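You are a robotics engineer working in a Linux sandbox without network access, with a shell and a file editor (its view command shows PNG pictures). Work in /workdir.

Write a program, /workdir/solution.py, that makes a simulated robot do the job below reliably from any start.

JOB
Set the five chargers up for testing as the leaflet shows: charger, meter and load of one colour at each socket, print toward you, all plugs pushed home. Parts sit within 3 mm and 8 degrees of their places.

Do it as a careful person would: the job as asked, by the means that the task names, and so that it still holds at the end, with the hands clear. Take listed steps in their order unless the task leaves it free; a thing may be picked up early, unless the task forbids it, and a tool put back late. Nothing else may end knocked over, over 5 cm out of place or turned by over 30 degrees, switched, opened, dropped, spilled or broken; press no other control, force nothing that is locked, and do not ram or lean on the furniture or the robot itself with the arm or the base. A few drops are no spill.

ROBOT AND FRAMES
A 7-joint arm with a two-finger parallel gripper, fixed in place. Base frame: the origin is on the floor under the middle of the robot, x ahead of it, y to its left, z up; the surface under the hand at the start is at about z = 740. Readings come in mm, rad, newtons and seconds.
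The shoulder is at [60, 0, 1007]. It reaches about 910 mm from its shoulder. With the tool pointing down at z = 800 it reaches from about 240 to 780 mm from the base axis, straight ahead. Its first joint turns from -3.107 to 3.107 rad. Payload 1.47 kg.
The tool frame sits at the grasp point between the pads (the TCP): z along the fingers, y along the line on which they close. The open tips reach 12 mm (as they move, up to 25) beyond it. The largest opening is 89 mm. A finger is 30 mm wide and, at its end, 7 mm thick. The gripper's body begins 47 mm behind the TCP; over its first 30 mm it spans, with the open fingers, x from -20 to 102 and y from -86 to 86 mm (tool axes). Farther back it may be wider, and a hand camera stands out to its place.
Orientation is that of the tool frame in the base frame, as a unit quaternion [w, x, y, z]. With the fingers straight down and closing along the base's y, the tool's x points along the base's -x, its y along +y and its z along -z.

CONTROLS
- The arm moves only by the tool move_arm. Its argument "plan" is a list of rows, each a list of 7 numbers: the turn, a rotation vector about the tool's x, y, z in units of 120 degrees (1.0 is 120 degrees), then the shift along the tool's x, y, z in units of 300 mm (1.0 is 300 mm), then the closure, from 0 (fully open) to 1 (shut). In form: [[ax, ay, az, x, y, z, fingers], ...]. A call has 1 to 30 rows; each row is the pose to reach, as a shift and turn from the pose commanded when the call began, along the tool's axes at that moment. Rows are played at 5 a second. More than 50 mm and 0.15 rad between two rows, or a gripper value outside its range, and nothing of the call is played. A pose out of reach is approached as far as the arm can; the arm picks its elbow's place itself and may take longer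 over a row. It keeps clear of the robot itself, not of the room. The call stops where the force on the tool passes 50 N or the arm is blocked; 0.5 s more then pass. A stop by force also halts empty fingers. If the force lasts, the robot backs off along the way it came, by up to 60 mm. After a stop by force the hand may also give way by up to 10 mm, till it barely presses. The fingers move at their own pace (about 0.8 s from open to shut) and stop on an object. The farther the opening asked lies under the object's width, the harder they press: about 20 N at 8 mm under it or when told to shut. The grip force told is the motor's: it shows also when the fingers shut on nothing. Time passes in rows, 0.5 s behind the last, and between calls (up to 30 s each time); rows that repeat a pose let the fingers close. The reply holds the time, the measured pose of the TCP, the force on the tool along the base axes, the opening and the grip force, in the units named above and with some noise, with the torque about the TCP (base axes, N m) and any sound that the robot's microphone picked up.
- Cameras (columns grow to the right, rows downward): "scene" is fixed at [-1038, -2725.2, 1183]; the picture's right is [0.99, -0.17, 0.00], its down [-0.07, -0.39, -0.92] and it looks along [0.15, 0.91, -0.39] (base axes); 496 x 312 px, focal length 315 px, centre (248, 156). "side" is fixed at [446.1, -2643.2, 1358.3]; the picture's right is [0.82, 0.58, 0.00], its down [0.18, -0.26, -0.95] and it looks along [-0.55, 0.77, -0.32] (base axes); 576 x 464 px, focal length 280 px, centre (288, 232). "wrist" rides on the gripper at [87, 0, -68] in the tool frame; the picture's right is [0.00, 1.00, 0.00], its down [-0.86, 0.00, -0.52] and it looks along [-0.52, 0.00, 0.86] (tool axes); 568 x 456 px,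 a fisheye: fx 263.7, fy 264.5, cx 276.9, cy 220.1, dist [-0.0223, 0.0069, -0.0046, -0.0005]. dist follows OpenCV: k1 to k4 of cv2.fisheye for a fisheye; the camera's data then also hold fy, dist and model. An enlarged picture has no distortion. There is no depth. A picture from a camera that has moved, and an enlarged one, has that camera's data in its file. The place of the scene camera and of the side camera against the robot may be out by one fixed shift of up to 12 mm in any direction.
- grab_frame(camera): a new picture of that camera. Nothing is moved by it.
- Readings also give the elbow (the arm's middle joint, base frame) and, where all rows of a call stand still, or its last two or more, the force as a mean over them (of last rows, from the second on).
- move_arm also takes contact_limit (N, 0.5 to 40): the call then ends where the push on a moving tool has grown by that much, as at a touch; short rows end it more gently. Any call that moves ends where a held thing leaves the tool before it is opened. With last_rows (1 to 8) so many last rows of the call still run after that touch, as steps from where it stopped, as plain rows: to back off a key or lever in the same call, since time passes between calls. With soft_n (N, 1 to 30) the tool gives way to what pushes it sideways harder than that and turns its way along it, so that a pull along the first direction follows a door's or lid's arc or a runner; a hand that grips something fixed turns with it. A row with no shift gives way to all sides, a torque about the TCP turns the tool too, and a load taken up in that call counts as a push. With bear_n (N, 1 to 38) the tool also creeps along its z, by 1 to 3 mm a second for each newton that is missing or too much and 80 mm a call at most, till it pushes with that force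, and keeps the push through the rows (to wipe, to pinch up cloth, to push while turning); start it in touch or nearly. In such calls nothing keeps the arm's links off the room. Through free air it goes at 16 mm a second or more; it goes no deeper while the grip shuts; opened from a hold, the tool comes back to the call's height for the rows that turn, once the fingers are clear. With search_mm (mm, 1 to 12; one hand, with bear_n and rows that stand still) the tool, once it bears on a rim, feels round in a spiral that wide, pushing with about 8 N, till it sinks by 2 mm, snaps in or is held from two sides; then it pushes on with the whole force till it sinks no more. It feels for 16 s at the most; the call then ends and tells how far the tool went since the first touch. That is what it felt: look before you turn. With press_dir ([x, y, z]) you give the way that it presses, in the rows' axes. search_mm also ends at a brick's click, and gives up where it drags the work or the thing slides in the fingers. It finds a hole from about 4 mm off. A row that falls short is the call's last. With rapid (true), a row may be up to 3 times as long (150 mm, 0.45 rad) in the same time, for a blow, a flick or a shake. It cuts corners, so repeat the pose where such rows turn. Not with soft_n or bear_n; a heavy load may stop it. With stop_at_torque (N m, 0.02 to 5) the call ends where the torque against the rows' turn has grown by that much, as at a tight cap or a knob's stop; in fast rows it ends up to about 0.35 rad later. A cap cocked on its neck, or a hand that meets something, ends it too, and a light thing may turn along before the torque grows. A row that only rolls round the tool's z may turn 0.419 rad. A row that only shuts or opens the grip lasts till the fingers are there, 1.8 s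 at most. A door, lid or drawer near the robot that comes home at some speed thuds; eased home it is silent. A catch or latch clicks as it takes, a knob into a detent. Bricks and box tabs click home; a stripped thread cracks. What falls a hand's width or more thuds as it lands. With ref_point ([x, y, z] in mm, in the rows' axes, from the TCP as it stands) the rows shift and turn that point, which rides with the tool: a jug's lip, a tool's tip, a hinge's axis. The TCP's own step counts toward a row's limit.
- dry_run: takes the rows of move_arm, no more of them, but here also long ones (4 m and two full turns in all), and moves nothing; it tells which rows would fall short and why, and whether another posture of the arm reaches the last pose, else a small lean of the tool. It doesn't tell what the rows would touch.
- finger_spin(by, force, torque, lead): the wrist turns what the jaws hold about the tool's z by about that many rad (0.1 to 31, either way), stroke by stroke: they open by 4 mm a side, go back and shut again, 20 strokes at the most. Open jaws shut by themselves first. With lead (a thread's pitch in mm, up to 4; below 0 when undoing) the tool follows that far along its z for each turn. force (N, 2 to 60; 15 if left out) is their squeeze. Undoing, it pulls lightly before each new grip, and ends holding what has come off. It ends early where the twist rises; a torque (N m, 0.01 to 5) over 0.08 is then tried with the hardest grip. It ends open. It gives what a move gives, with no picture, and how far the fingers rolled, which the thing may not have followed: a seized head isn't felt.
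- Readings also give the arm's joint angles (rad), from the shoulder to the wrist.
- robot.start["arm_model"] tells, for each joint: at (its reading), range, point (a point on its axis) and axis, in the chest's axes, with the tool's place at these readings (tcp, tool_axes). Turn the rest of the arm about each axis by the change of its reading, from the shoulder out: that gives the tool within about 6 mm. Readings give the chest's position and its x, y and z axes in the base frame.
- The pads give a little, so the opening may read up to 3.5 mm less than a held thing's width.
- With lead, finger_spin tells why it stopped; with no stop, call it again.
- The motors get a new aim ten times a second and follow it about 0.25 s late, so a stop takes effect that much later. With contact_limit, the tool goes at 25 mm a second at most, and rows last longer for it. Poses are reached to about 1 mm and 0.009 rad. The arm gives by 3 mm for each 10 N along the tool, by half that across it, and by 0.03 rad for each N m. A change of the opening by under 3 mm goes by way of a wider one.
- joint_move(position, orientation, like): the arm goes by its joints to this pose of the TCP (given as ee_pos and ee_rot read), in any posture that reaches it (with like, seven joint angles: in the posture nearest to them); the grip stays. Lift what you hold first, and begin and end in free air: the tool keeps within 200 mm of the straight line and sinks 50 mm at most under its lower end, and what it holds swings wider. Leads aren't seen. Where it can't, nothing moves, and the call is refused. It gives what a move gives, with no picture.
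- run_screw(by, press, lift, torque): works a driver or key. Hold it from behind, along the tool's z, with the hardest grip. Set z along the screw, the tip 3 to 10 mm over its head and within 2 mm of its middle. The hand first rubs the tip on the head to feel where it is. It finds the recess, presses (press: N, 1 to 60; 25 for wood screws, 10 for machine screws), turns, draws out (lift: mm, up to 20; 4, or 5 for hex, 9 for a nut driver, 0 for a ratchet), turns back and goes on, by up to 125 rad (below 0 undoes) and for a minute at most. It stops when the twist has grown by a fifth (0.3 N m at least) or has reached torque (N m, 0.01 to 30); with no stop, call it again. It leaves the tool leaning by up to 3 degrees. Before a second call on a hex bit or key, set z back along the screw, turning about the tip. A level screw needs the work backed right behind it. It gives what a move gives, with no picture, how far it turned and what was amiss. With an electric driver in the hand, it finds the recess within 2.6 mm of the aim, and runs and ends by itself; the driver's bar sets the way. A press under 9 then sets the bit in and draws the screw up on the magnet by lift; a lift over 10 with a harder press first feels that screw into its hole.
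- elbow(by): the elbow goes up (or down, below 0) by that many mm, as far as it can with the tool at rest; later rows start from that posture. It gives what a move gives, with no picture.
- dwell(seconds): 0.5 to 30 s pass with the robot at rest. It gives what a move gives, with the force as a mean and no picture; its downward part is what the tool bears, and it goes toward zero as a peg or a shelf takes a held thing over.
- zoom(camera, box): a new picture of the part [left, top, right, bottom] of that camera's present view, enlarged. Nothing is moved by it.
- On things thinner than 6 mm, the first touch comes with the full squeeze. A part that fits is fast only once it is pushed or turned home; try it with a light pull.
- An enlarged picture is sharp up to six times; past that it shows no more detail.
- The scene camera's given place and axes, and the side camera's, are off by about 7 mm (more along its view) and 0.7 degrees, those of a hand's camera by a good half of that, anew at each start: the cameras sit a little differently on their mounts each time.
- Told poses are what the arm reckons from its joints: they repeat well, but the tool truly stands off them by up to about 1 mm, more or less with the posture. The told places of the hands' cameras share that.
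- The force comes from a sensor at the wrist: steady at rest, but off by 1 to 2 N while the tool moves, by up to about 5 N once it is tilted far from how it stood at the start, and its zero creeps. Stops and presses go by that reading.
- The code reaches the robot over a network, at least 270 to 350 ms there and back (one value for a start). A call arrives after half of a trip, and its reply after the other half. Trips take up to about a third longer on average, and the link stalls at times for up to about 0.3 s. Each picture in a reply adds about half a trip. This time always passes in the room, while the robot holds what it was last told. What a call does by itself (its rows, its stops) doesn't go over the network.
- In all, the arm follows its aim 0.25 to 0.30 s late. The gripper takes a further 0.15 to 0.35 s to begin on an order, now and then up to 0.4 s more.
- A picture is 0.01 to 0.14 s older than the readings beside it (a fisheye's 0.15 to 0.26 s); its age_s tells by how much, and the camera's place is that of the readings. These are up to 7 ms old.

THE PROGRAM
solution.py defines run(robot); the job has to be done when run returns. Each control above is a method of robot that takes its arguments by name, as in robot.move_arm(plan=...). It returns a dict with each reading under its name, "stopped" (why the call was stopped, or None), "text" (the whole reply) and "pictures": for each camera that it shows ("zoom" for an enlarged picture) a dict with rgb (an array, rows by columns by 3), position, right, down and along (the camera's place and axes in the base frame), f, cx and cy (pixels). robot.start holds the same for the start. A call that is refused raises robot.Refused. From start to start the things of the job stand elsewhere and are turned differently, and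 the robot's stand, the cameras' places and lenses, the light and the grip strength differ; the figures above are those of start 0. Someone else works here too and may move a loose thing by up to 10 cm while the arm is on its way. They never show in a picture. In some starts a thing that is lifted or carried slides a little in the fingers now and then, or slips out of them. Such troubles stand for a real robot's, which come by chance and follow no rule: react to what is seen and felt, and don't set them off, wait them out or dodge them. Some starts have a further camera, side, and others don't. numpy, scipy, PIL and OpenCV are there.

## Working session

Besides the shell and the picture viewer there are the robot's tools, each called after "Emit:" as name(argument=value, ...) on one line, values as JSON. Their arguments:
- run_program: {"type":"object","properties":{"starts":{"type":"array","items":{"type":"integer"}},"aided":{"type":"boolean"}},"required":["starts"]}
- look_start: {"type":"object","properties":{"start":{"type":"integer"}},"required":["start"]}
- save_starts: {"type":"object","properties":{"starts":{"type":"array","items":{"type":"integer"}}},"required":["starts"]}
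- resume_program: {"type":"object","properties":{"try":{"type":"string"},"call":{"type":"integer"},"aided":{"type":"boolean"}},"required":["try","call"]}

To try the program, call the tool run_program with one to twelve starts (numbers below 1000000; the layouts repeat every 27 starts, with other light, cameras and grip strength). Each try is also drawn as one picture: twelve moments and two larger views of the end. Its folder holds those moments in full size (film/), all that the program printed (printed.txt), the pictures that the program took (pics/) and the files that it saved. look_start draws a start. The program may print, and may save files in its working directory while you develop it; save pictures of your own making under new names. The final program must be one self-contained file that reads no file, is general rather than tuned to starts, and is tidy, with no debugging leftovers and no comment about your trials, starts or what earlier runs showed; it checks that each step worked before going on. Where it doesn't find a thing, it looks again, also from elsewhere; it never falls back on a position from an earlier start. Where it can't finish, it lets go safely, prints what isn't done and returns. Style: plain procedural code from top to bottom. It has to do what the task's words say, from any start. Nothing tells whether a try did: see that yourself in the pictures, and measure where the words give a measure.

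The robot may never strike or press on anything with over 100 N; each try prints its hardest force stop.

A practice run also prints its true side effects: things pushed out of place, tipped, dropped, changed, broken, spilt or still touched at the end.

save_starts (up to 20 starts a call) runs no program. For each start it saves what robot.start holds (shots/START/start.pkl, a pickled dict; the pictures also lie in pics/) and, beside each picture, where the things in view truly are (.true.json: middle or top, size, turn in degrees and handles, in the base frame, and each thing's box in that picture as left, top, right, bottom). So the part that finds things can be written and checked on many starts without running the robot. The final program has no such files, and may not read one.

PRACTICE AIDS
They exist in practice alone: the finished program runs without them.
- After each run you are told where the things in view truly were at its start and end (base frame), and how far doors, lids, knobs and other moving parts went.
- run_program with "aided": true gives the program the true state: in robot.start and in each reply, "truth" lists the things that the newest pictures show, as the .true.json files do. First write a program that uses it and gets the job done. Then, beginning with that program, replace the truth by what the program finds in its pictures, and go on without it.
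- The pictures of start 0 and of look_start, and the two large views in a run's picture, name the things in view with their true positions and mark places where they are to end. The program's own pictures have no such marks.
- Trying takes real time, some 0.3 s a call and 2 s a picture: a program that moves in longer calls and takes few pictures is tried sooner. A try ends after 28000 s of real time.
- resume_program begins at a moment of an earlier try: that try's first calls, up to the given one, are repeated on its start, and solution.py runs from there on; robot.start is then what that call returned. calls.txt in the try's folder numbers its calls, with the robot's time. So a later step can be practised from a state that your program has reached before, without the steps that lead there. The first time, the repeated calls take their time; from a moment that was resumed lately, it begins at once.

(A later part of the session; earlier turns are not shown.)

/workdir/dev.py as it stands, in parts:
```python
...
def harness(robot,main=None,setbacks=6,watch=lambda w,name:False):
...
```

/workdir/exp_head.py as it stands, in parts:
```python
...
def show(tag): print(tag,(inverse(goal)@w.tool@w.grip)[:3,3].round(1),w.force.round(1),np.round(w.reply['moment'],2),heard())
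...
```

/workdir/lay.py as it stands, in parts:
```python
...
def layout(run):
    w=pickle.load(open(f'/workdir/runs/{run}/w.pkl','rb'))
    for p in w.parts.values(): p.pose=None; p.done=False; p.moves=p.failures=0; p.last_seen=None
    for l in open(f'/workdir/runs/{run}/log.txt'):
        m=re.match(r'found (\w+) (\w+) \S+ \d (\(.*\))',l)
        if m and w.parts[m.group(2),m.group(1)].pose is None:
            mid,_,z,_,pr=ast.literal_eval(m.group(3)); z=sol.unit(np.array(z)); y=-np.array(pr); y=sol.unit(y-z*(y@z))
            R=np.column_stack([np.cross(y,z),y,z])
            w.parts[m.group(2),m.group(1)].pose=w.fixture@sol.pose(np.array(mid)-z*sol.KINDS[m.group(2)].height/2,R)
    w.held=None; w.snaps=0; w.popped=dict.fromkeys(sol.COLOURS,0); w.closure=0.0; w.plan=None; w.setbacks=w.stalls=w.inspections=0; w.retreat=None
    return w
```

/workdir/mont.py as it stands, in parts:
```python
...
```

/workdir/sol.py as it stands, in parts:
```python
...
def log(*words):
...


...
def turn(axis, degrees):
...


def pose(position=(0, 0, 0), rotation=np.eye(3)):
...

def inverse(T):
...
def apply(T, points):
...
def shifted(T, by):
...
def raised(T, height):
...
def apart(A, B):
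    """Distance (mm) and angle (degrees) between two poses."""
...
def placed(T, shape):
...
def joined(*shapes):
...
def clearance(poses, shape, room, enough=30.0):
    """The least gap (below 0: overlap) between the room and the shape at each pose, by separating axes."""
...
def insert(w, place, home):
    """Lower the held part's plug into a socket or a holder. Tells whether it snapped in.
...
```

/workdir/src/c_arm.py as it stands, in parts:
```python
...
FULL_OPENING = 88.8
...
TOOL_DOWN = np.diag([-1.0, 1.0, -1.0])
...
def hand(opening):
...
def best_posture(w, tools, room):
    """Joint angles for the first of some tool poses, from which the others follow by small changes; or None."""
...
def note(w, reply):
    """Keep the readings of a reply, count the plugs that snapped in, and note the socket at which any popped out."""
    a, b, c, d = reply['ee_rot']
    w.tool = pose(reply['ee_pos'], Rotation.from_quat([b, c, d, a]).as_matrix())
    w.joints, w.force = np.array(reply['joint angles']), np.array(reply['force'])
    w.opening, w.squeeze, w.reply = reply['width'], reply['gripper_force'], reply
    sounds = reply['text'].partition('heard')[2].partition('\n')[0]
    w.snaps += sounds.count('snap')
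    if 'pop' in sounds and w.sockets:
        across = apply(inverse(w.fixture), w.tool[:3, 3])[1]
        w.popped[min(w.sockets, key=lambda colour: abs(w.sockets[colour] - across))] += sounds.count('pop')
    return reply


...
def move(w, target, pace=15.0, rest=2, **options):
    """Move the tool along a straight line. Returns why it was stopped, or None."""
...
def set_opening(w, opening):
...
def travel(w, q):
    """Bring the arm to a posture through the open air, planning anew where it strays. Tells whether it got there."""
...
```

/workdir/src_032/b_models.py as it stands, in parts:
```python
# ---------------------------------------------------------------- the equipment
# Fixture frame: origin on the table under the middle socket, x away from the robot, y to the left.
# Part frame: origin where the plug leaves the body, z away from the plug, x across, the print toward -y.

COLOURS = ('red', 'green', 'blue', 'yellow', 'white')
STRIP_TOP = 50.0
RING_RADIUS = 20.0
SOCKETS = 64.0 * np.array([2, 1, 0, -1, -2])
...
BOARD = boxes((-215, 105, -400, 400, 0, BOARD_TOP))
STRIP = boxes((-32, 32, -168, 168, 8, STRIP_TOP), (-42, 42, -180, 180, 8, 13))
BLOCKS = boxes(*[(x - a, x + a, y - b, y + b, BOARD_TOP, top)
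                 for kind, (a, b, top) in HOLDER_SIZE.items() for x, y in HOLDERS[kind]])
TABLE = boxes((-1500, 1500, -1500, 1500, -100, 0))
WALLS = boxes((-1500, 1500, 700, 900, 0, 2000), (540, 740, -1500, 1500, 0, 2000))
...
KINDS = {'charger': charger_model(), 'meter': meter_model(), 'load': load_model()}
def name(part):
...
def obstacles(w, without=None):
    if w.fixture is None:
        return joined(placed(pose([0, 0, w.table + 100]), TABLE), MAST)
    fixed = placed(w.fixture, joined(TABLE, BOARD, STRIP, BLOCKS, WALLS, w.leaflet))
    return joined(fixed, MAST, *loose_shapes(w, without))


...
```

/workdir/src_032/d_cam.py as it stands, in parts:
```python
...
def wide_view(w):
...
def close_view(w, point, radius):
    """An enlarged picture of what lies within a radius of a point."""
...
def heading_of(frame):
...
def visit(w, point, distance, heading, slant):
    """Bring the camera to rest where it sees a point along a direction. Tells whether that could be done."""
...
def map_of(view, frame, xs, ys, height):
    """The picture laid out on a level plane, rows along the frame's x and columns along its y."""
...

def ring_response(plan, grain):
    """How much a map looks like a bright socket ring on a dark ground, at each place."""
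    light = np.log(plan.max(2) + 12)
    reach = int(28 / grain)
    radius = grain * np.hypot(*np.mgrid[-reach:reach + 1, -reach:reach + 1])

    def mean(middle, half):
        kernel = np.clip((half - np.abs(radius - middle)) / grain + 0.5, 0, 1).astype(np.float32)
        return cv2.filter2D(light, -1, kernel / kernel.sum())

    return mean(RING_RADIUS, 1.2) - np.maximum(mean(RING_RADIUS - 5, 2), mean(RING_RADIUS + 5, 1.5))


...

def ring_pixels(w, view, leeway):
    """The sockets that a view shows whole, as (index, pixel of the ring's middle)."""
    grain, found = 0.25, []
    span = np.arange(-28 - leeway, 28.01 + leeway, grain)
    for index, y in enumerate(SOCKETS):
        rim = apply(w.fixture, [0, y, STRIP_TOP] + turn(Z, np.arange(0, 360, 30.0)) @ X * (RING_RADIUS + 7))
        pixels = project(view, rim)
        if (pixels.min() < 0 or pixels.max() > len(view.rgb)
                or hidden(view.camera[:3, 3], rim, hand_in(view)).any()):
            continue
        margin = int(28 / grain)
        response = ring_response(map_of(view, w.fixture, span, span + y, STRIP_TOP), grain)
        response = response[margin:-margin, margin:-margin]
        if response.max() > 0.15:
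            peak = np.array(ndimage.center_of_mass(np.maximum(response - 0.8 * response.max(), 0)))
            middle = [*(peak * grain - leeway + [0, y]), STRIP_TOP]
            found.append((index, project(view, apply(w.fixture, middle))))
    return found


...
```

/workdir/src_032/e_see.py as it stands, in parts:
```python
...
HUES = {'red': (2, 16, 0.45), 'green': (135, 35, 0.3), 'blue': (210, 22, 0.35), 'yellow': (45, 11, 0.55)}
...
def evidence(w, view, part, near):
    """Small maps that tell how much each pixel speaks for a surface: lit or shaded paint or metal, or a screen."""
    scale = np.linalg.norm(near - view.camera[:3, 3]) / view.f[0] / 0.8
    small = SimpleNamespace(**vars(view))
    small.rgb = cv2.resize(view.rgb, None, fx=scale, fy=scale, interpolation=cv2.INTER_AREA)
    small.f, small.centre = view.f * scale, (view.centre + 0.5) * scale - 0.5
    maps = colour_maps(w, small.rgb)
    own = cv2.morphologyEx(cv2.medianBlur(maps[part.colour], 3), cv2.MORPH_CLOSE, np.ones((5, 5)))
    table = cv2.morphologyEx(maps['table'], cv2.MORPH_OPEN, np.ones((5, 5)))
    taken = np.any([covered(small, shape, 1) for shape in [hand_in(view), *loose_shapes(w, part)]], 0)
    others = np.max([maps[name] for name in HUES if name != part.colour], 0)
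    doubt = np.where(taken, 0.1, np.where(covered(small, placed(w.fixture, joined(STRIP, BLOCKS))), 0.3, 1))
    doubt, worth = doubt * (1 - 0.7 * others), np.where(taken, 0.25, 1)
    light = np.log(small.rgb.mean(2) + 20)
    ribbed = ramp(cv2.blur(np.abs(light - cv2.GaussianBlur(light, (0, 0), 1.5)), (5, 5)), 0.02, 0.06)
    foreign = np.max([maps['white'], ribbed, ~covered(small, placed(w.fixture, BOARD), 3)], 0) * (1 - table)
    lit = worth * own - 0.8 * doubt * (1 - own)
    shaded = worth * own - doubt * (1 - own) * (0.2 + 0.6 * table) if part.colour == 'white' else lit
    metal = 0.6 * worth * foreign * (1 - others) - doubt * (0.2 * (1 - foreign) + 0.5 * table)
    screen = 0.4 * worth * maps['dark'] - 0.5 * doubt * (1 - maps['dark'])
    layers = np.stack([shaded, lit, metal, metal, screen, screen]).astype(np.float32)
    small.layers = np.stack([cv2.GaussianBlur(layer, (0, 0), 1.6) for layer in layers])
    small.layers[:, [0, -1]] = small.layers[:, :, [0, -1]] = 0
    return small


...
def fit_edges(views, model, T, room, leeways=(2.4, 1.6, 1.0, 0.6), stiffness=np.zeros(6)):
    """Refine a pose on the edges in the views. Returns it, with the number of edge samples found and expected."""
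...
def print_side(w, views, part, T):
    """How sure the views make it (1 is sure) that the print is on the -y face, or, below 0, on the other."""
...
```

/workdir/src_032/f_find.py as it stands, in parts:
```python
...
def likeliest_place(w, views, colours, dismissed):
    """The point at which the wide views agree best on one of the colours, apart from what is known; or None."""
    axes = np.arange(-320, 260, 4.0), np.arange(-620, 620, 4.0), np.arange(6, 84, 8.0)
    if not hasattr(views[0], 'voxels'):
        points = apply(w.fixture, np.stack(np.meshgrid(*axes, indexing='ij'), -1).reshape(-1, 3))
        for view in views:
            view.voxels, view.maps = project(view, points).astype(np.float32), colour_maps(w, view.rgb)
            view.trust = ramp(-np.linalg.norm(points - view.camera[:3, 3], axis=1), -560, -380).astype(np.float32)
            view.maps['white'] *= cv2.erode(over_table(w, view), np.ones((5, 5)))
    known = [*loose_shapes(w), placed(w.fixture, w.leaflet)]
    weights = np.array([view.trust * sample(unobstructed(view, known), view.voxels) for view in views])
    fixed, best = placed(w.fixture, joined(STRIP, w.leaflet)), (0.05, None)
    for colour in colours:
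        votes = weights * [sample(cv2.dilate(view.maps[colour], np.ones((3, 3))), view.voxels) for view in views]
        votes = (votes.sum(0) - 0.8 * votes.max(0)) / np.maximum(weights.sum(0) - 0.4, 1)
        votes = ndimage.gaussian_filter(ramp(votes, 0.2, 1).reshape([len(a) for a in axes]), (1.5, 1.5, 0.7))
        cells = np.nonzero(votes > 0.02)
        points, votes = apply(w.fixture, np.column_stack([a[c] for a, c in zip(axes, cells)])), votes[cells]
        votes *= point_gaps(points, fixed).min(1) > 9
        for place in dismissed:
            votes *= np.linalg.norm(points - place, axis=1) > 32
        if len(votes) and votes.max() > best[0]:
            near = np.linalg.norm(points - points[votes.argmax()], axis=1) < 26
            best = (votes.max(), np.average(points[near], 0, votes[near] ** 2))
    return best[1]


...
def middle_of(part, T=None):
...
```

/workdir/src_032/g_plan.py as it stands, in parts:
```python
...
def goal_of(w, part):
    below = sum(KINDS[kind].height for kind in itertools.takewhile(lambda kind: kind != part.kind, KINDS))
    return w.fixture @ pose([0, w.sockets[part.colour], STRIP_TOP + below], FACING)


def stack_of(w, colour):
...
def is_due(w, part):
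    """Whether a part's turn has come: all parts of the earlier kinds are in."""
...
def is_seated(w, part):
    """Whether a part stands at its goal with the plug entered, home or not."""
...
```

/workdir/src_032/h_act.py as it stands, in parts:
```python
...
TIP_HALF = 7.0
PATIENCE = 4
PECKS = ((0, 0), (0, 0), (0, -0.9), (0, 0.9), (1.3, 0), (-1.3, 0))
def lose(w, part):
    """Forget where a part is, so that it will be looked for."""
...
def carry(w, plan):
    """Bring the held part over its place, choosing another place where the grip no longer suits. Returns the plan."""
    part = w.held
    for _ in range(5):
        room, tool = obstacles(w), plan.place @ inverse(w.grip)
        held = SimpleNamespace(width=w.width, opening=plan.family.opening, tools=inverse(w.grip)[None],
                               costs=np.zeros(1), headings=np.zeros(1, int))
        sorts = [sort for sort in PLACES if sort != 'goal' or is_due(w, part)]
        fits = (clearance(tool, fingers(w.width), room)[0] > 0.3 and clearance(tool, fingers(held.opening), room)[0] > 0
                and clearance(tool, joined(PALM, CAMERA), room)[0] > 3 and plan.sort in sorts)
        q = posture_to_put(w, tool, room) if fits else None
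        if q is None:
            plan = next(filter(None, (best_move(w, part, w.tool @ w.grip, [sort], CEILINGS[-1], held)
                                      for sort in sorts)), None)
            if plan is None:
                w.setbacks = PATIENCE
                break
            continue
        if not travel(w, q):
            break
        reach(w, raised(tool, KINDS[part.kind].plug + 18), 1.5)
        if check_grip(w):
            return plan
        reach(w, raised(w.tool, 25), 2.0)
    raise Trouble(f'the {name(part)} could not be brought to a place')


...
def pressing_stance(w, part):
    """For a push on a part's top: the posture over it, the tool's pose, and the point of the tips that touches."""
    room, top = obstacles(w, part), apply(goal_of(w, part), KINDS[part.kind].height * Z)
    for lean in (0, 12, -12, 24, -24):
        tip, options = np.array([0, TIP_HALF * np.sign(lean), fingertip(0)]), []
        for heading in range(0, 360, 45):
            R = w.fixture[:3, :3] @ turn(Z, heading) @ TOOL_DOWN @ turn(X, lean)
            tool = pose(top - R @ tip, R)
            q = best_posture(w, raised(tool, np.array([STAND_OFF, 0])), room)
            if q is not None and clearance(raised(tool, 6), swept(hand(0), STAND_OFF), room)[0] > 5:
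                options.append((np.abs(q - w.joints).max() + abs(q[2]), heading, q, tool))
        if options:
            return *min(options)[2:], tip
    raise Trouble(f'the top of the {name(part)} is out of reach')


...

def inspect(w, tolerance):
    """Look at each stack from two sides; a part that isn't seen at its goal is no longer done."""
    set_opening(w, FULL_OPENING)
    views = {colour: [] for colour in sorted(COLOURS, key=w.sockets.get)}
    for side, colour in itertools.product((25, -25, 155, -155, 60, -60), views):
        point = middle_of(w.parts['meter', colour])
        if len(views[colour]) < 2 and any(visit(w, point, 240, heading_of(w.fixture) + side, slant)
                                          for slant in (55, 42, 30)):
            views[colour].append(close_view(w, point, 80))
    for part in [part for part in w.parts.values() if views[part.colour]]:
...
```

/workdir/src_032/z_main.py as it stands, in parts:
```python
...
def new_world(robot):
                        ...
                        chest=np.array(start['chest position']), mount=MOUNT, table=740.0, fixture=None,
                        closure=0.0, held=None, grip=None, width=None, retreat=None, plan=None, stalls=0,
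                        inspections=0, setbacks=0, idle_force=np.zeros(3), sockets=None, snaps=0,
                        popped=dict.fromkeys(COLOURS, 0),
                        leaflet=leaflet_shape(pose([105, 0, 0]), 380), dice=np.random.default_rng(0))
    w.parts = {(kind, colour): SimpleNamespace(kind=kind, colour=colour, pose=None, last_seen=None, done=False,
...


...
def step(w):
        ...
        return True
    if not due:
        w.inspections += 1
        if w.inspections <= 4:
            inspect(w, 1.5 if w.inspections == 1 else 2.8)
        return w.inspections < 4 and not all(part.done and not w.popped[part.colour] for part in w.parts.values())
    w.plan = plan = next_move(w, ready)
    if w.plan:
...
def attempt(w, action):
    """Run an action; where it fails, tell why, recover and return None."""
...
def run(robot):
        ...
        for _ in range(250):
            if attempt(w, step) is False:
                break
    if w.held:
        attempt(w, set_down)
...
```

```bash
cd /workdir && python3 - <<'E'
def sub(p,a,b,n=1):
    s=open(p).read(); assert s.count(a)==n,(p,a,s.count(a)); open(p,'w').write(s.replace(a,b))
p='src/b_models.py'
sub(p,"# Fixture frame: origin on the table under the middle socket, x away from the robot, y to the left.\n",
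"# Fixture frame: origin on the table under the middle socket, x away from the robot, y to the left.\n# The strip lies loose on the board; w.slide tells how far it has got from its place in that frame.\n")
sub(p,"joined(TABLE, BOARD, STRIP, BLOCKS, WALLS, w.leaflet)","joined(TABLE, BOARD, placed(w.slide, STRIP), BLOCKS, WALLS, w.leaflet)")
sub('src/c_arm.py',"apply(inverse(w.fixture), w.tool[:3, 3])[1]","apply(inverse(w.fixture @ w.slide), w.tool[:3, 3])[1]")
p='src/d_cam.py'
s=open(p).read()
a=s.index('def ring_response'); b=s.index('def ring_pixels')
s=s[:a]+'''def ring_response(plan, grain, sector=180.0):
    """How much a map looks like a bright socket ring on a dark ground, by the arc within a sector of its front."""
    light = np.log(plan.max(2) + 12)
    reach = int(28 / grain)
    x, y = grain * np.mgrid[-reach:reach + 1, -reach:reach + 1]
    counts = np.degrees(np.arctan2(np.abs(y), -x)) <= sector

    def mean(middle, half):
        kernel = counts * np.clip((half - np.abs(np.hypot(x, y) - middle)) / grain + 0.5, 0, 1).astype(np.float32)
        return cv2.filter2D(light, -1, kernel / kernel.sum())

    return mean(RING_RADIUS, 1.2) - np.maximum(mean(RING_RADIUS - 5, 2), mean(RING_RADIUS + 5, 1.5))


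def ring_row(view, frame, spans, grain, headings, sector=180.0, cap=0.4):
    """The frame, near a given one, in which a view best shows the five rings in a row; and how clearly it does."""
    xs, ys = [np.arange(-span, span, grain) for span in spans]
    response = ring_response(map_of(view, frame, xs, ys, STRIP_TOP), grain, sector)
    response, best = np.sqrt(np.clip(ndimage.maximum_filter(response, 3), 0, cap)), (0, frame)
    for heading in headings:
        across = turn(Z, heading)[:2, 1]
        total = sum(np.roll(response, tuple(np.rint(-y * across / grain).astype(int)), (0, 1)) for y in SOCKETS)
        i, j = np.unravel_index(total.argmax(), total.shape)
        if total[i, j] > best[0]:
            best = (total[i, j], frame @ pose([xs[i], ys[j], 0], turn(Z, heading)))
    return best[1], (best[0] / len(SOCKETS)) ** 2


def spot_strip(w, view):
    """The fixture's frame from one wide picture, and how clearly its five rings show."""
    frame, clearness = ring_row(view, pose([*view.camera[:2, 3], w.table]), (450, 450), 1.5, range(180))
    return frame @ pose(rotation=turn(Z, 0 if frame[:2, 0] @ frame[:2, 3] > 0 else 180)), clearness


'''+s[b:]
open(p,'w').write(s)
sub('src/e_see.py',"placed(w.fixture, joined(STRIP, BLOCKS))), 0.3, 1))","fittings), 0.3, 1))")
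sub('src/e_see.py',"    others = np.max([maps[name] for name in HUES if name != part.colour], 0)\n","    others = np.max([maps[name] for name in HUES if name != part.colour], 0)\n    fittings = placed(w.fixture, joined(placed(w.slide, STRIP), BLOCKS))\n")
sub('src/f_find.py',"joined(STRIP, w.leaflet)","joined(placed(w.slide, STRIP), w.leaflet)")
sub('src/g_plan.py',"return w.fixture @ pose([0, w.sockets[part.colour]","return w.fixture @ w.slide @ pose([0, w.sockets[part.colour]")
p='src/h_act.py'
sub(p,"R = w.fixture[:3, :3] @ turn(Z, heading) @ TOOL_DOWN @ turn(X, lean)","R = turn(Z, heading_of(w.fixture @ w.slide) + heading) @ TOOL_DOWN @ turn(X, lean)")
sub(p,"PATIENCE = 4","PATIENCE = 5")
sub(p,"if sort != 'goal' or is_due(w, part)]","if sort != 'goal' or (is_due(w, part) and w.setbacks < 3)]")
s=open(p).read()
a=s.index('def inspect(')
s=s[:a]+'''def follow_strip(w):
    """Look whether the strip is still in its place; if not, measure it anew and take the parts on it along."""
    frame = w.fixture @ w.slide
    if not any(visit(w, apply(frame, [40, 0, STRIP_TOP]), 340, heading_of(frame), slant) for slant in (28, 18, 40)):
        return
    seen = ring_row(wide_view(w), frame, (140, 270), 1.5, np.arange(-25, 25, 0.7), 40)[0]
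    view = close_view(w, apply(seen, STRIP_TOP * Z), 175)
    seen, clearness = ring_row(view, seen, (36, 164), 0.25, np.arange(-2, 2, 0.1), 40, 2.0)
    distance, angle = apart(seen, frame)
    log('  strip', (inverse(frame) @ seen)[:2, 3].round(2), round(heading_of(inverse(frame) @ seen), 2), round(float(clearness), 2))
    if clearness > 0.3 and (distance > 1.5 or angle > 0.7):
        for part in [part for part in w.parts.values() if part is not w.held and is_seated(w, part)]:
            part.pose = seen @ inverse(frame) @ part.pose
        w.slide = inverse(w.fixture) @ seen


def inspect(w, tolerance):
    """Look at each stack from two sides; a part not seen at its goal is no longer done. Tells whether all is well."""
    set_opening(w, FULL_OPENING)
    follow_strip(w)
    views = {colour: [] for colour in sorted(COLOURS, key=w.sockets.get)}
    done = [part for part in w.parts.values() if part.done]
    for side, colour in itertools.product((25, -25, 155, -155, 60, -60), views):
        point = np.mean([middle_of(part, goal_of(w, part)) for part in stack_of(w, colour)[:len(done) // 5]], 0)
        if len(views[colour]) < 2 and any(visit(w, point, 240, heading_of(w.fixture) + side, slant)
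                                          for slant in (55, 42, 30)):
            views[colour].append(close_view(w, point, 80))
    for part in [part for part in done if views[part.colour]]:
        goal = goal_of(w, part)
        T, found, expected = fit_edges(views[part.colour], KINDS[part.kind], goal, obstacles(w, part),
                                       (4.0, 2.4, 1.6, 1.0, 0.6), np.full(6, 1.0))
        (x, y, z), angle = (inverse(goal) @ T)[:3, 3], apart(T, goal)[1]
        log('inspected', name(part), len(views[part.colour]), round(found / max(expected, 1), 2), expected, (inverse(goal) @ T)[:3, 3].round(1), round(angle, 1), 'ink', round(print_side(w, views[part.colour], part, T), 1))
        if found < 0.45 * expected:
            lose(w, part)
        elif z > tolerance or np.hypot(x, y) > 2 + tolerance or angle > 3 * tolerance:
            part.pose, part.done = T, False
    return all(part.done for part in done)
'''
open(p,'w').write(s)
p='src/z_main.py'
sub(p,"""                        closure=0.0, held=None, grip=None, width=None, retreat=None, plan=None, stalls=0,
                        inspections=0, setbacks=0, idle_force=np.zeros(3), sockets=None, snaps=0,
                        popped=dict.fromkeys(COLOURS, 0),
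""","""                        slide=pose(), sockets=None, closure=0.0, held=None, grip=None, width=None, retreat=None,
                        plan=None, stalls=0, setbacks=0, idle_force=np.zeros(3), snaps=0,
                        popped=dict.fromkeys(COLOURS, 0), inspections=dict.fromkeys((5, 10, 15), 0),
""")
sub(p,"""    if not due:
        w.inspections += 1
        if w.inspections <= 4:
            inspect(w, 1.5 if w.inspections == 1 else 2.8)
        return w.inspections < 4 and not all(part.done and not w.popped[part.colour] for part in w.parts.values())
""","""    done = sum(part.done for part in w.parts.values())
    if w.inspections.get(done, PATIENCE) < PATIENCE:
        w.inspections[done] += 1
        if inspect(w, 1.5 if w.inspections[done] == 1 else 2.8):
            del w.inspections[done]
        return True
    if not due:
        return False
""")
sub(p,"""            if attempt(w, step) is False:
                break
""","""            more = attempt(w, step)
            if more is None:
                attempt(w, follow_strip)
            elif not more:
                break
""")
sub('lay.py',"w.setbacks=w.stalls=w.inspections=0;","w.setbacks=w.stalls=0; w.inspections={}; w.slide=np.eye(4);")
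E
./build.sh; cat t29.py; grep -h "^inspected" runs/03[12]_*/log.txt | python3 -c "
import sys,re,numpy as np
R={}
for l in sys.stdin:
    m=re.match(r'inspected \w+ (\w+) (\d) (\S+) (\d+) \[(.*)\] (\S+) ink (\S+)',l)
    R.setdefault(m[1],[]).append([float(m[2]),float(m[3]),*map(float,m[5].split()),float(m[6]),float(m[7])])
for k,v in R.items(): print(k,len(v)); print(np.percentile(v,[0,5,50,95,100],axis=0).round(2))
"
```

```text
import sys,numpy as np,sol,time
from sol import *
from lay import layout
np.set_printoptions(precision=2,suppress=True,linewidth=200)
# dry-run of the whole plan: are all the routes found?
for run in sys.argv[1:]:
    w=layout(run); bad=0; n=0; worst=0
    if missing_parts(w): print(run,'missing'); continue
    for i in range(40):
        due=[p for p in w.parts.values() if is_due(w,p)]
        if not due: break
        plan=next_move(w,due)
        if not plan: print('stall'); break
        part=plan.part; w.opening=plan.family.opening; t=time.time()
        q=posture_to_take(w,part.pose@plan.grasp,obstacles(w,part)); r=route(w,q); n+=1
        if r is None: bad+=1; print('no way to take',name(part),q)
        w.joints=q; w.held=part; w.grip=inverse(plan.grasp); w.opening=plan.family.width
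        o=postures(w,raised(part.pose@plan.grasp,60)); w.joints=o[np.abs(o-q).max(1).argmin()]
        q=posture_to_put(w,plan.place@plan.grasp,obstacles(w)); r=route(w,q)
        if r is None: bad+=1; print('no way to put',name(part),q)
        worst=max(worst,time.time()-t)
        o=postures(w,backed(plan.place@plan.grasp,60)); w.joints=o[np.abs(o-q).max(1).argmin()]
        w.held=None; part.pose=plan.place; part.moves+=1; part.done=plan.sort=='goal'
    print(run,n,'moves',bad,'bad',round(worst,1),flush=True)
charger 70
[[ 2.    0.63 -1.1  -0.8  -0.7   0.1   2.  ]
 [ 2.    0.72 -0.7  -0.2  -0.6   0.3   2.  ]
 [ 2.    0.84  0.2   0.4  -0.3   0.5   2.  ]
 [ 2.    0.94  0.8   0.81  0.25  0.8   2.  ]
 [ 2.    0.96  1.5   1.1   0.4   0.9   2.  ]]
meter 70
[[ 2.    0.69 -0.8  -0.8  -0.4   0.2   2.  ]
 [ 2.    0.76 -0.7  -0.3  -0.2   0.25  2.  ]
 [ 2.    0.85  0.1   0.2   0.1   0.55  2.  ]
 [ 2.    0.91  0.6   0.7   0.45  1.3   2.  ]
 [ 2.    0.93  1.3   0.9   0.8   1.7   2.  ]]
load 70
[[ 2.    0.68 -0.9  -0.5  -0.3   0.1   2.  ]
 [ 2.    0.72 -0.7  -0.26 -0.2   0.2   2.  ]
 [ 2.    0.8   0.1   0.1   0.3   0.5   2.  ]
 [ 2.    0.87  0.85  0.75  0.8   1.05  2.  ]
 [ 2.    0.92  1.3   1.2   0.9   1.4   2.  ]]
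```

```bash
cd /workdir && cat stub.py; cat > stub_push.py <<'E'
import sys; sys.path.insert(0,'/workdir')
import dev,sol,numpy as np
def run(robot):
    if 'truth' in robot.start:
        old=sol.step; fired=set()
        def step(w):
            n=sum(p.done for p in w.parts.values())
            if n in (2,7,12) and n not in fired and not w.held:
                fired.add(n); F=w.fixture@w.slide; sgn=1 if n==7 else -1
                sol.set_opening(w,0)
                for y in (150,-150):
                    tool=F@sol.pose([-sgn*62,y*sgn,30+25],sol.turn(sol.Z,90)@sol.TOOL_DOWN@sol.turn(sol.X,0))
                    up=sol.raised(tool,190); q=sol.best_posture(w,np.array([up,tool]),sol.obstacles(w))
                    g=sol.clearance(tool,sol.hand(0),sol.obstacles(w))[0]
                    sol.log('SABOTAGE',n,y,q is not None,g)
                    if q is not None and g>3 and sol.travel(w,q):
                        sol.move(w,tool); sol.move(w,sol.shifted(tool,F[:3,0]*sgn*(42 if n<10 else 30)),pace=4.)
                        sol.move(w,tool); sol.move(w,up); break
            return old(w)
        sol.step=step
    dev.harness(robot,setbacks=14)
E
cp stub_push.py solution.py
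```

```text
import sys; sys.path.insert(0,'/workdir')
import dev
def run(robot):
    dev.harness(robot,setbacks=9,watch=lambda w,name:name=='zoom' and any(p.moves for p in w.parts.values()))
```

Emit:
run_program(starts=[111,131], aided=true)

```text
start 111: the program ran to its end; ended at 2418 s after 1105 calls; force stops 0; side effects: none; picture: runs/038_start111/film.png
truly, at the start (base frame, mm): white wall charger middle [528.0, 255.0, 760.0], turned -37.0 degrees; blue wall charger middle [366.0, 356.0, 752.0], turned -125.0 degrees; red wall charger middle [479.0, 146.0, 760.0], turned -172.0 degrees; green wall charger middle [339.0, 168.0, 760.0], turned -83.0 degrees; yellow wall charger middle [307.0, 251.0, 760.0], turned 21.0 degrees; white usb meter middle [353.0, -50.0, 782.0], turned -90.0 degrees; blue usb meter middle [353.0, -180.0, 782.0], turned -90.0 degrees; red usb meter middle [353.0, -245.0, 782.0], turned -90.0 degrees; green usb meter middle [353.0, 15.0, 782.0], turned -90.0 degrees; yellow usb meter middle [353.0, -115.0, 782.0], turned -90.0 degrees; white test load middle [379.0, -341.0, 772.0], turned 107.0 degrees; blue test load middle [366.0, -537.0, 764.0], turned 93.0 degrees; red test load middle [564.0, -425.0, 755.0], turned 83.0 degrees; green test load middle [493.0, -556.0, 764.0], turned 78.0 degrees; yellow test load middle [420.0, -401.0, 772.0], turned -177.0 degrees; black test strip middle [503.0, -115.0, 769.0], turned -90.0 degrees
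truly, at the end (base frame, mm): blue wall charger middle [508.0, -52.0, 804.0], turned -101.0 degrees; red wall charger middle [496.0, -115.0, 805.0], turned -101.0 degrees; green wall charger middle [484.0, -178.0, 804.0], turned -101.0 degrees; yellow wall charger middle [472.0, -241.0, 804.0], turned -101.0 degrees; red usb meter middle [495.0, -115.0, 857.0], turned -101.0 degrees; green usb meter middle [484.0, -178.0, 857.0], turned -101.0 degrees; yellow usb meter middle [472.0, -241.0, 857.0], turned -100.0 degrees; red test load middle [495.0, -115.0, 902.0], turned -101.0 degrees; green test load middle [484.0, -178.0, 901.0], turned -101.0 degrees; yellow test load middle [510.0, -466.0, 772.0], turned 84.0 degrees
Setback: there is no clear way to the blue charger.
Setback: the plug of the yellow charger did not go in.
Setback: the plug of the yellow charger did not go in.
Setback: the plug of the yellow charger did not go in.
Setback: there is no clear way to the blue charger.
Setback: there is no clear way to the blue charger.
Setback: the blue meter did not go home.
Setback: the yellow load did not go home.
Not done: yellow load.
real 3117 cpu 401 MB 341

start 131: the program ran to its end; ended at 2602 s after 1265 calls; force stops 0; side effects: none; picture: runs/038_start131/film.png
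truly, at the start (base frame, mm): white wall charger middle [302.0, 669.0, 760.0], turned -60.0 degrees; blue wall charger middle [142.0, 701.0, 758.0], turned 161.0 degrees; red wall charger middle [225.0, 536.0, 782.0], turned -45.0 degrees; green wall charger middle [220.0, 455.0, 760.0], turned -12.0 degrees; white usb meter middle [285.0, 356.0, 782.0], turned -45.0 degrees; blue usb meter middle [377.0, 264.0, 782.0], turned -45.0 degrees; red usb meter middle [423.0, 218.0, 782.0], turned -45.0 degrees; green usb meter middle [239.0, 402.0, 782.0], turned -45.0 degrees; yellow usb meter middle [331.0, 310.0, 782.0], turned -45.0 degrees; white test load middle [477.0, 100.0, 772.0], turned 38.0 degrees; blue test load middle [517.0, 35.0, 772.0], turned 30.0 degrees; red test load middle [693.0, 245.0, 772.0], turned -1.0 degrees; green test load middle [610.0, 94.0, 772.0], turned 146.0 degrees; yellow test load middle [599.0, 186.0, 772.0], turned 131.0 degrees; black test strip middle [437.0, 416.0, 769.0], turned -45.0 degrees; grey test board middle [398.0, 377.0, 754.0], turned -45.0 degrees
truly, at the end (base frame, mm): white wall charger middle [358.0, 516.0, 804.0], turned -56.0 degrees; blue wall charger middle [394.0, 463.0, 804.0], turned -56.0 degrees; red wall charger middle [430.0, 409.0, 803.0], turned -56.0 degrees; green wall charger middle [466.0, 356.0, 804.0], turned -56.0 degrees; yellow wall charger middle [502.0, 303.0, 804.0], turned -56.0 degrees; white usb meter middle [358.0, 516.0, 856.0], turned -56.0 degrees; blue usb meter middle [394.0, 463.0, 856.0], turned -56.0 degrees; red usb meter middle [430.0, 409.0, 856.0], turned -56.0 degrees; green usb meter middle [466.0, 356.0, 856.0], turned -55.0 degrees; yellow usb meter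 middle [501.0, 303.0, 856.0], turned -56.0 degrees; white test load middle [358.0, 516.0, 901.0], turned -56.0 degrees; blue test load middle [478.0, 458.0, 755.0], turned 34.0 degrees; red test load middle [430.0, 409.0, 900.0], turned -56.0 degrees; green test load middle [466.0, 356.0, 901.0], turned -55.0 degrees; yellow test load middle [501.0, 303.0, 901.0], turned -56.0 degrees; black test strip middle [430.0, 409.0, 769.0], turned -56.0 degrees
Setback: a move was stopped: stopped in row 1: the force on the tool changed by as much as was asked; the commanded pose now lies on the row's line, a
Setback: the blue meter did not go home.
Setback: the blue load did not go home.
Setback: a move was stopped: stopped in row 3: the force on the tool changed by as much as was asked; the commanded pose now lies on the row's line, a
Setback: the plug of the yellow load did not go in.
Setback: the plug of the yellow load did not go in.
Setback: the plug of the yellow load did not go in.
ABORT time
real 3446 cpu 288 MB 342
```

```bash
cd /workdir; for r in 038_start111 038_start131; do echo == $r; grep -n "SABOT\|  strip\|PRINT\|^refused\|^led\|^strayed\|^nothing\|stalled\|ABORT" runs/$r/log.txt | cut -c1-150; done; echo; tail -42 runs/038_start111/log.txt | cut -c1-150
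```

```text
== 038_start111
5:refused [ 0.08 -0.3   0.52  2.62  2.77 -0.74  0.31] [ 0.2  -0.11  0.14  2.37 -0.16  1.25 -1.71]
20:PRINT Setback: there is no clear way to the blue charger.
21:  strip [-64.03 -82.62] 0.2 0.42
29:PRINT Setback: the plug of the yellow charger did not go in.
30:  strip [-69.7  217.72] 0.2 0.53
35:PRINT Setback: the plug of the yellow charger did not go in.
36:  strip [ 132.7  -199.72] -0.6 0.51
41:PRINT Setback: the plug of the yellow charger did not go in.
42:  strip [1.000e-02 6.425e+01] 0.2 0.75
43:refused [-0.47 -0.32  0.37  2.28 -1.2   0.5   1.18] [-0.59 -0.57  0.8   2.6  -2.36 -0.32 -0.4 ]
44:refused [-0.61 -0.59  0.8   2.6  -2.33 -0.33 -0.44] [ 0.06 -0.34  0.17  2.8  -1.88  0.11 -1.06]
73:SABOTAGE 2 150 True 4.99999999999989
75:PRINT Setback: there is no clear way to the blue charger.
76:  strip [-8.91 -1.84] -3.2 0.37
78:PRINT Setback: there is no clear way to the blue charger.
79:  strip [-108.73 -343.18] 3.3 0.24
96:refused [-0.05  0.58 -0.01  1.54  0.57  1.49  0.8 ] [-0.36 -0.33  0.19  2.67  2.05  0.16 -2.09]
116:  strip [-0.5  0.5] 0.2 0.72
135:SABOTAGE 7 150 True 4.99999999999995
136:strayed [-0.36  0.01 -0.04  1.98 -0.01  1.18 -0.33] [-0.89  0.02  0.5   1.97 -0.02  1.18 -0.33]
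144:PRINT Setback: the blue meter did not go home.
145:  strip [13.08  2.5 ] -3.9 0.74
176:  strip [ 0.51 -0.51] -0.1 0.73
201:SABOTAGE 12 150 True 4.00000000000012
208:PRINT Setback: the yellow load did not go home.
209:  strip [-11.98  -1.29] -3.8 0.49
229:stalled ['yellow load']
231:stalled ['yellow load']
233:stalled ['yellow load']
235:stalled ['yellow load']
236:PRINT Not done: yellow load.
== 038_start131
38:SABOTAGE 2 150 True 16.00000000000005
45:PRINT Setback: a move was stopped: stopped in row 1: the force on the tool changed by as much as was asked; the commanded pose now lies on the row'
46:  strip [-12.19  -0.77] -3.9 0.64
51:strayed [ 1.46 -0.04 -0.06  2.35 -1.79  0.54  2.16] [ 1.83 -0.04 -0.42  2.36 -1.8   0.55  2.17]
93:strayed [ 1.17 -0.02  0.01  2.47 -2.18  0.48  2.49] [ 1.8  -0.03 -0.62  2.47 -2.18  0.5   2.48]
97:  strip [ 0.01 -0.25] -0.1 0.69
115:SABOTAGE 7 150 True 5.000000000000014
123:PRINT Setback: the blue meter did not go home.
124:  strip [12.54  1.92] -3.9 0.73
153:  strip [ 0.25 -0.26] -0.1 0.71
178:SABOTAGE 12 150 True 4.000000000000078
191:PRINT Setback: the blue load did not go home.
192:  strip [-35.37  50.51] -2.6 0.34
193:nothing at [ 6. 61. 68.] (np.float64(0.19076765647759006), 'blue', 'load')
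195:PRINT Setback: a move was stopped: stopped in row 3: the force on the tool changed by as much as was asked; the commanded pose now lies on the row
196:  strip [ 29.87 -49.55] 0.6 0.5
214:PRINT Setback: the plug of the yellow load did not go in.
215:  strip [-2.19 -1.24] -1.2 0.49
226:PRINT Setback: the plug of the yellow load did not go in.
227:  strip [ 0.26 -0.01] -0.1 0.7
238:PRINT Setback: the plug of the yellow load did not go in.
239:  strip [ 0.26 -0.26] -0.1 0.49
258:stalled ['blue load']
260:stalled ['blue load']
262:stalled ['blue load']
263:ABORT time

  second look 0.96 186 0.3 0.3 ink 0.7
  gripped 28.1 27 [-0.5  0.1 -0.2]
  in hand 0.87 [-0.26 -0.35 -0.46] [ 0.5 -0.   0. ]
  lowered [0.6 0.4 3.5] [-0.7  0.2 -0.4] idle [-0.9  0.1  0.2]
  in hand 0.88 [-0.26  0.01 -0.32] [ 0.4 -0.   0. ]
  pressed 3.0 1 [ 0.1 -0.6  0.5] [-0.6  0.2 -0.2]
SABOTAGE 12 150 True 4.00000000000012
1939 yellow load -> goal cost 0.1 28.0 42.0 [0, 0]
  second look 0.94 190 0.6 0.6 ink 0.7
  gripped 28.1 28 [-0.7 -0.2  0.3]
  in hand 0.86 [-0.24 -1.03 -1.81] [-0.  0. -0.]
  lowered [ 0.3 -0.5  3.8] [-0.6 -0.1 -0.2] idle [-0.7  0.4 -0.1]
  in hand 0.87 [-0.18  0.19 -0.3 ] [-0.1  0.  -0. ]
PRINT Setback: the yellow load did not go home.
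  strip [-11.98  -1.29] -3.8 0.49
found yellow load 0.75 3 ([8.0, -350.0, 26.0], 'z', [0.01, 0.0, -1.0], 'print', [-0.99, 0.1, -0.01])
2039 white load -> goal cost 0.1 28.0 42.0 [0, 0]
  second look 0.93 191 0.3 0.4 ink 0.7
  gripped 28.1 28 [-0.8  0.2  0.2]
  in hand 0.79 [-0.15 -0.48 -1.42] [1.2 0.  0. ]
  lowered [0.4 0.3 4.2] [-0.9  0.4 -0.3] idle [-0.9  0.4 -0.1]
  in hand 0.81 [-0.12 -0.34 -1.  ] [0.7 0.  0. ]
  pressed 3.0 1 [1.  0.1 0.3] [-1.3 -0.1 -0.1]
2102 red load -> flat cost 2.3 30.0 44.0 [1, 0]
  second look 0.92 148 0.2 0.2 ink 1.0
  gripped 30.0 28 [-1.1  0.2  0. ]
  in hand 0.91 [-0.29 -0.03  0.66] [ 0.3 -0.   0. ]
2158 red load -> goal cost 3.1 30.0 44.0 [60, 30]
  second look 0.93 138 0.3 0.3 ink 1.0
  gripped 30.0 28 [-0.7  0.4 -0.3]
  in hand 0.86 [-0.22 -1.22 -0.48] [ 0.4  0.  -0. ]
  lowered [ 0.3 -0.3  3.3] [-0.9  0.4 -0.5] idle [-0.9  0.4 -0.6]
  in hand 0.87 [-0.21 -0.06 -0.11] [-0.2  0.  -0. ]
  pressed 3.0 1 [0.9 0.1 1. ] [-0.9  0.4  0. ]
stalled ['yellow load']
found yellow load 0.8 3 ([7.0, -350.0, 26.0], 'z', [0.0, 0.0, -1.0], 'print', [-1.0, 0.1, 0.0])
stalled ['yellow load']
found yellow load 0.81 3 ([8.0, -350.0, 26.0], 'z', [0.0, 0.0, -1.0], 'print', [-1.0, 0.1, -0.0])
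stalled ['yellow load']
found yellow load 0.79 3 ([8.0, -350.0, 26.0], 'z', [0.01, 0.01, -1.0], 'print', [-0.99, 0.1, -0.0])
stalled ['yellow load']
PRINT Not done: yellow load.
```

```bash
cd /workdir && cat > t34.py <<'E'
import sys,re,glob,json,pickle; sys.path.insert(0,'/workdir')
import numpy as np,cv2
def strip_pics(run):
    """pairs (wide, zoom, logged line) of follow_strip calls"""
    pics=sorted(glob.glob(f'runs/{run}/pics/*.png'),key=lambda f:int(f.split('/')[-1].split('_')[0]))
    pics=[p for p in pics if not p.split('/')[-1].startswith('000_')]
    wr=[p for p in pics if 'wrist' in p or 'zoom' in p]
    seq=[];out=[];i=0
    for l in open(f'runs/{run}/trace.txt'):
        if re.match(r"\d+ \S+ (zoom|grab_frame) \{'camera': 'wrist'",l): seq.append(wr[i] if i<len(wr) else None); i+=1
        if l.startswith('#   strip'): out.append((seq[-2],seq[-1],l.strip()))
    return out,i,len(wr)
if __name__=='__main__':
    for run in sys.argv[1:]:
        o,i,n=strip_pics(run); print(run,i,n)
        for x in o: print(x)
E
python3 t34.py 038_start111 038_start131; sed -n 15,30p runs/038_start111/log.txt | cut -c1-150;  sed -n 70,82p runs/038_start111/log.txt | cut -c1-150
```

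```text
038_start111 200 200
('runs/038_start111/pics/255_wrist.png', 'runs/038_start111/pics/256_zoom.png', '#   strip [-64.03 -82.62] 0.2 0.42')
('runs/038_start111/pics/284_wrist.png', 'runs/038_start111/pics/285_zoom.png', '#   strip [-69.7  217.72] 0.2 0.53')
('runs/038_start111/pics/302_wrist.png', 'runs/038_start111/pics/303_zoom.png', '#   strip [ 132.7  -199.72] -0.6 0.51')
('runs/038_start111/pics/317_wrist.png', 'runs/038_start111/pics/318_zoom.png', '#   strip [1.000e-02 6.425e+01] 0.2 0.75')
('runs/038_start111/pics/445_wrist.png', 'runs/038_start111/pics/446_zoom.png', '#   strip [-8.91 -1.84] -3.2 0.37')
('runs/038_start111/pics/451_wrist.png', 'runs/038_start111/pics/452_zoom.png', '#   strip [-108.73 -343.18] 3.3 0.24')
('runs/038_start111/pics/608_wrist.png', 'runs/038_start111/pics/609_zoom.png', '#   strip [-0.5  0.5] 0.2 0.72')
('runs/038_start111/pics/734_wrist.png', 'runs/038_start111/pics/735_zoom.png', '#   strip [13.08  2.5 ] -3.9 0.74')
('runs/038_start111/pics/888_wrist.png', 'runs/038_start111/pics/889_zoom.png', '#   strip [ 0.51 -0.51] -0.1 0.73')
('runs/038_start111/pics/1015_wrist.png', 'runs/038_start111/pics/1016_zoom.png', '#   strip [-11.98  -1.29] -3.8 0.49')
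038_start131 213 213
('runs/038_start131/pics/370_wrist.png', 'runs/038_start131/pics/371_zoom.png', '#   strip [-12.19  -0.77] -3.9 0.64')
('runs/038_start131/pics/591_wrist.png', 'runs/038_start131/pics/592_zoom.png', '#   strip [ 0.01 -0.25] -0.1 0.69')
('runs/038_start131/pics/715_wrist.png', 'runs/038_start131/pics/716_zoom.png', '#   strip [12.54  1.92] -3.9 0.73')
('runs/038_start131/pics/851_wrist.png', 'runs/038_start131/pics/852_zoom.png', '#   strip [ 0.25 -0.26] -0.1 0.71')
('runs/038_start131/pics/990_wrist.png', 'runs/038_start131/pics/991_zoom.png', '#   strip [-35.37  50.51] -2.6 0.34')
('runs/038_start131/pics/1047_wrist.png', 'runs/038_start131/pics/1048_zoom.png', '#   strip [ 29.87 -49.55] 0.6 0.5')
('runs/038_start131/pics/1110_wrist.png', 'runs/038_start131/pics/1111_zoom.png', '#   strip [-2.19 -1.24] -1.2 0.49')
('runs/038_start131/pics/1148_wrist.png', 'runs/038_start131/pics/1149_zoom.png', '#   strip [ 0.26 -0.01] -0.1 0.7')
('runs/038_start131/pics/1187_wrist.png', 'runs/038_start131/pics/1188_zoom.png', '#   strip [ 0.26 -0.26] -0.1 0.49')
found blue load 0.9 3 ([-136.0, -421.0, 28.0], 'z', [-0.0, -0.01, 1.0], 'print', [1.0, 0.05, 0.0])
found white meter 0.85 3 ([-150.0, 65.0, 47.0], 'z', [0.0, -0.01, 1.0], 'print', [-1.0, 0.0, 0.0])
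found white charger 0.85 3 ([30.0, 377.0, 20.0], 'z', [0.6, 0.8, 0.0], 'print', [-0.0, -0.0, 1.0])
found white load 0.78 3 ([-124.0, -225.0, 37.0], 'z', [-0.0, -0.0, 1.0], 'print', [0.96, 0.29, 0.0])
387 blue charger -> goal cost 2.7 36.0 50.0 [50, 40]
PRINT Setback: there is no clear way to the blue charger.
  strip [-64.03 -82.62] 0.2 0.42
403 yellow charger -> goal cost 2.0 36.0 50.0 [50, 40]
  second look 0.96 104 0.8 0.9 ink 1.0
  gripped 35.9 27 [-0.4 -0.2  0.3]
  in hand 0.95 [ 0.06  1.32 -0.06] [1.1 0.  0. ]
  lowered [ 0.  -0.1  4.2] [-0.2 -0.4 -0.4] idle [-0.3 -0.6 -0.4]
  pushed 0 [ 0.8  0.7 -9.9] 0.4
  in hand 0.95 [0.24 2.08 0.71] [0.9 0.  0. ]
PRINT Setback: the plug of the yellow charger did not go in.
  strip [-69.7  217.72] 0.2 0.53
  pressed 4.0 0 [1.7 0.2 4.4] [-0.4 -0.2  0.8]
  pressed 18.0 0 [2.3 0.2 3. ] [-1.5 -0.3 16.1]
  pressed 27.0 1 [ 1.9  0.5 -1.2] [-1.7 -0.3 26.4]
SABOTAGE 2 150 True 4.99999999999989
764 blue charger -> goal cost 2.8 36.0 50.0 [50, 40]
PRINT Setback: there is no clear way to the blue charger.
  strip [-8.91 -1.84] -3.2 0.37
776 blue charger -> goal cost 2.7 36.0 50.0 [50, 40]
PRINT Setback: there is no clear way to the blue charger.
  strip [-108.73 -343.18] 3.3 0.24
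788 blue charger -> goal cost 3.0 36.0 50.0 [50, 40]
  second look 0.95 108 0.5 0.5 ink 1.0
  gripped 35.9 28 [ 0.  -0.5  0.7]
```

```bash
cd /workdir && p=runs/038_start111/pics; q=runs/038_start131/pics; python3 mont.py v/m.png 4 380 $p/255_wrist.png $p/256_zoom.png $p/451_wrist.png $p/445_wrist.png $q/990_wrist.png $q/991_zoom.png $q/1047_wrist.png $q/1048_zoom.png $q/1110_wrist.png $q/1111_zoom.png $p/1015_wrist.png $p/1016_zoom.png
```

```text
(no output)
```

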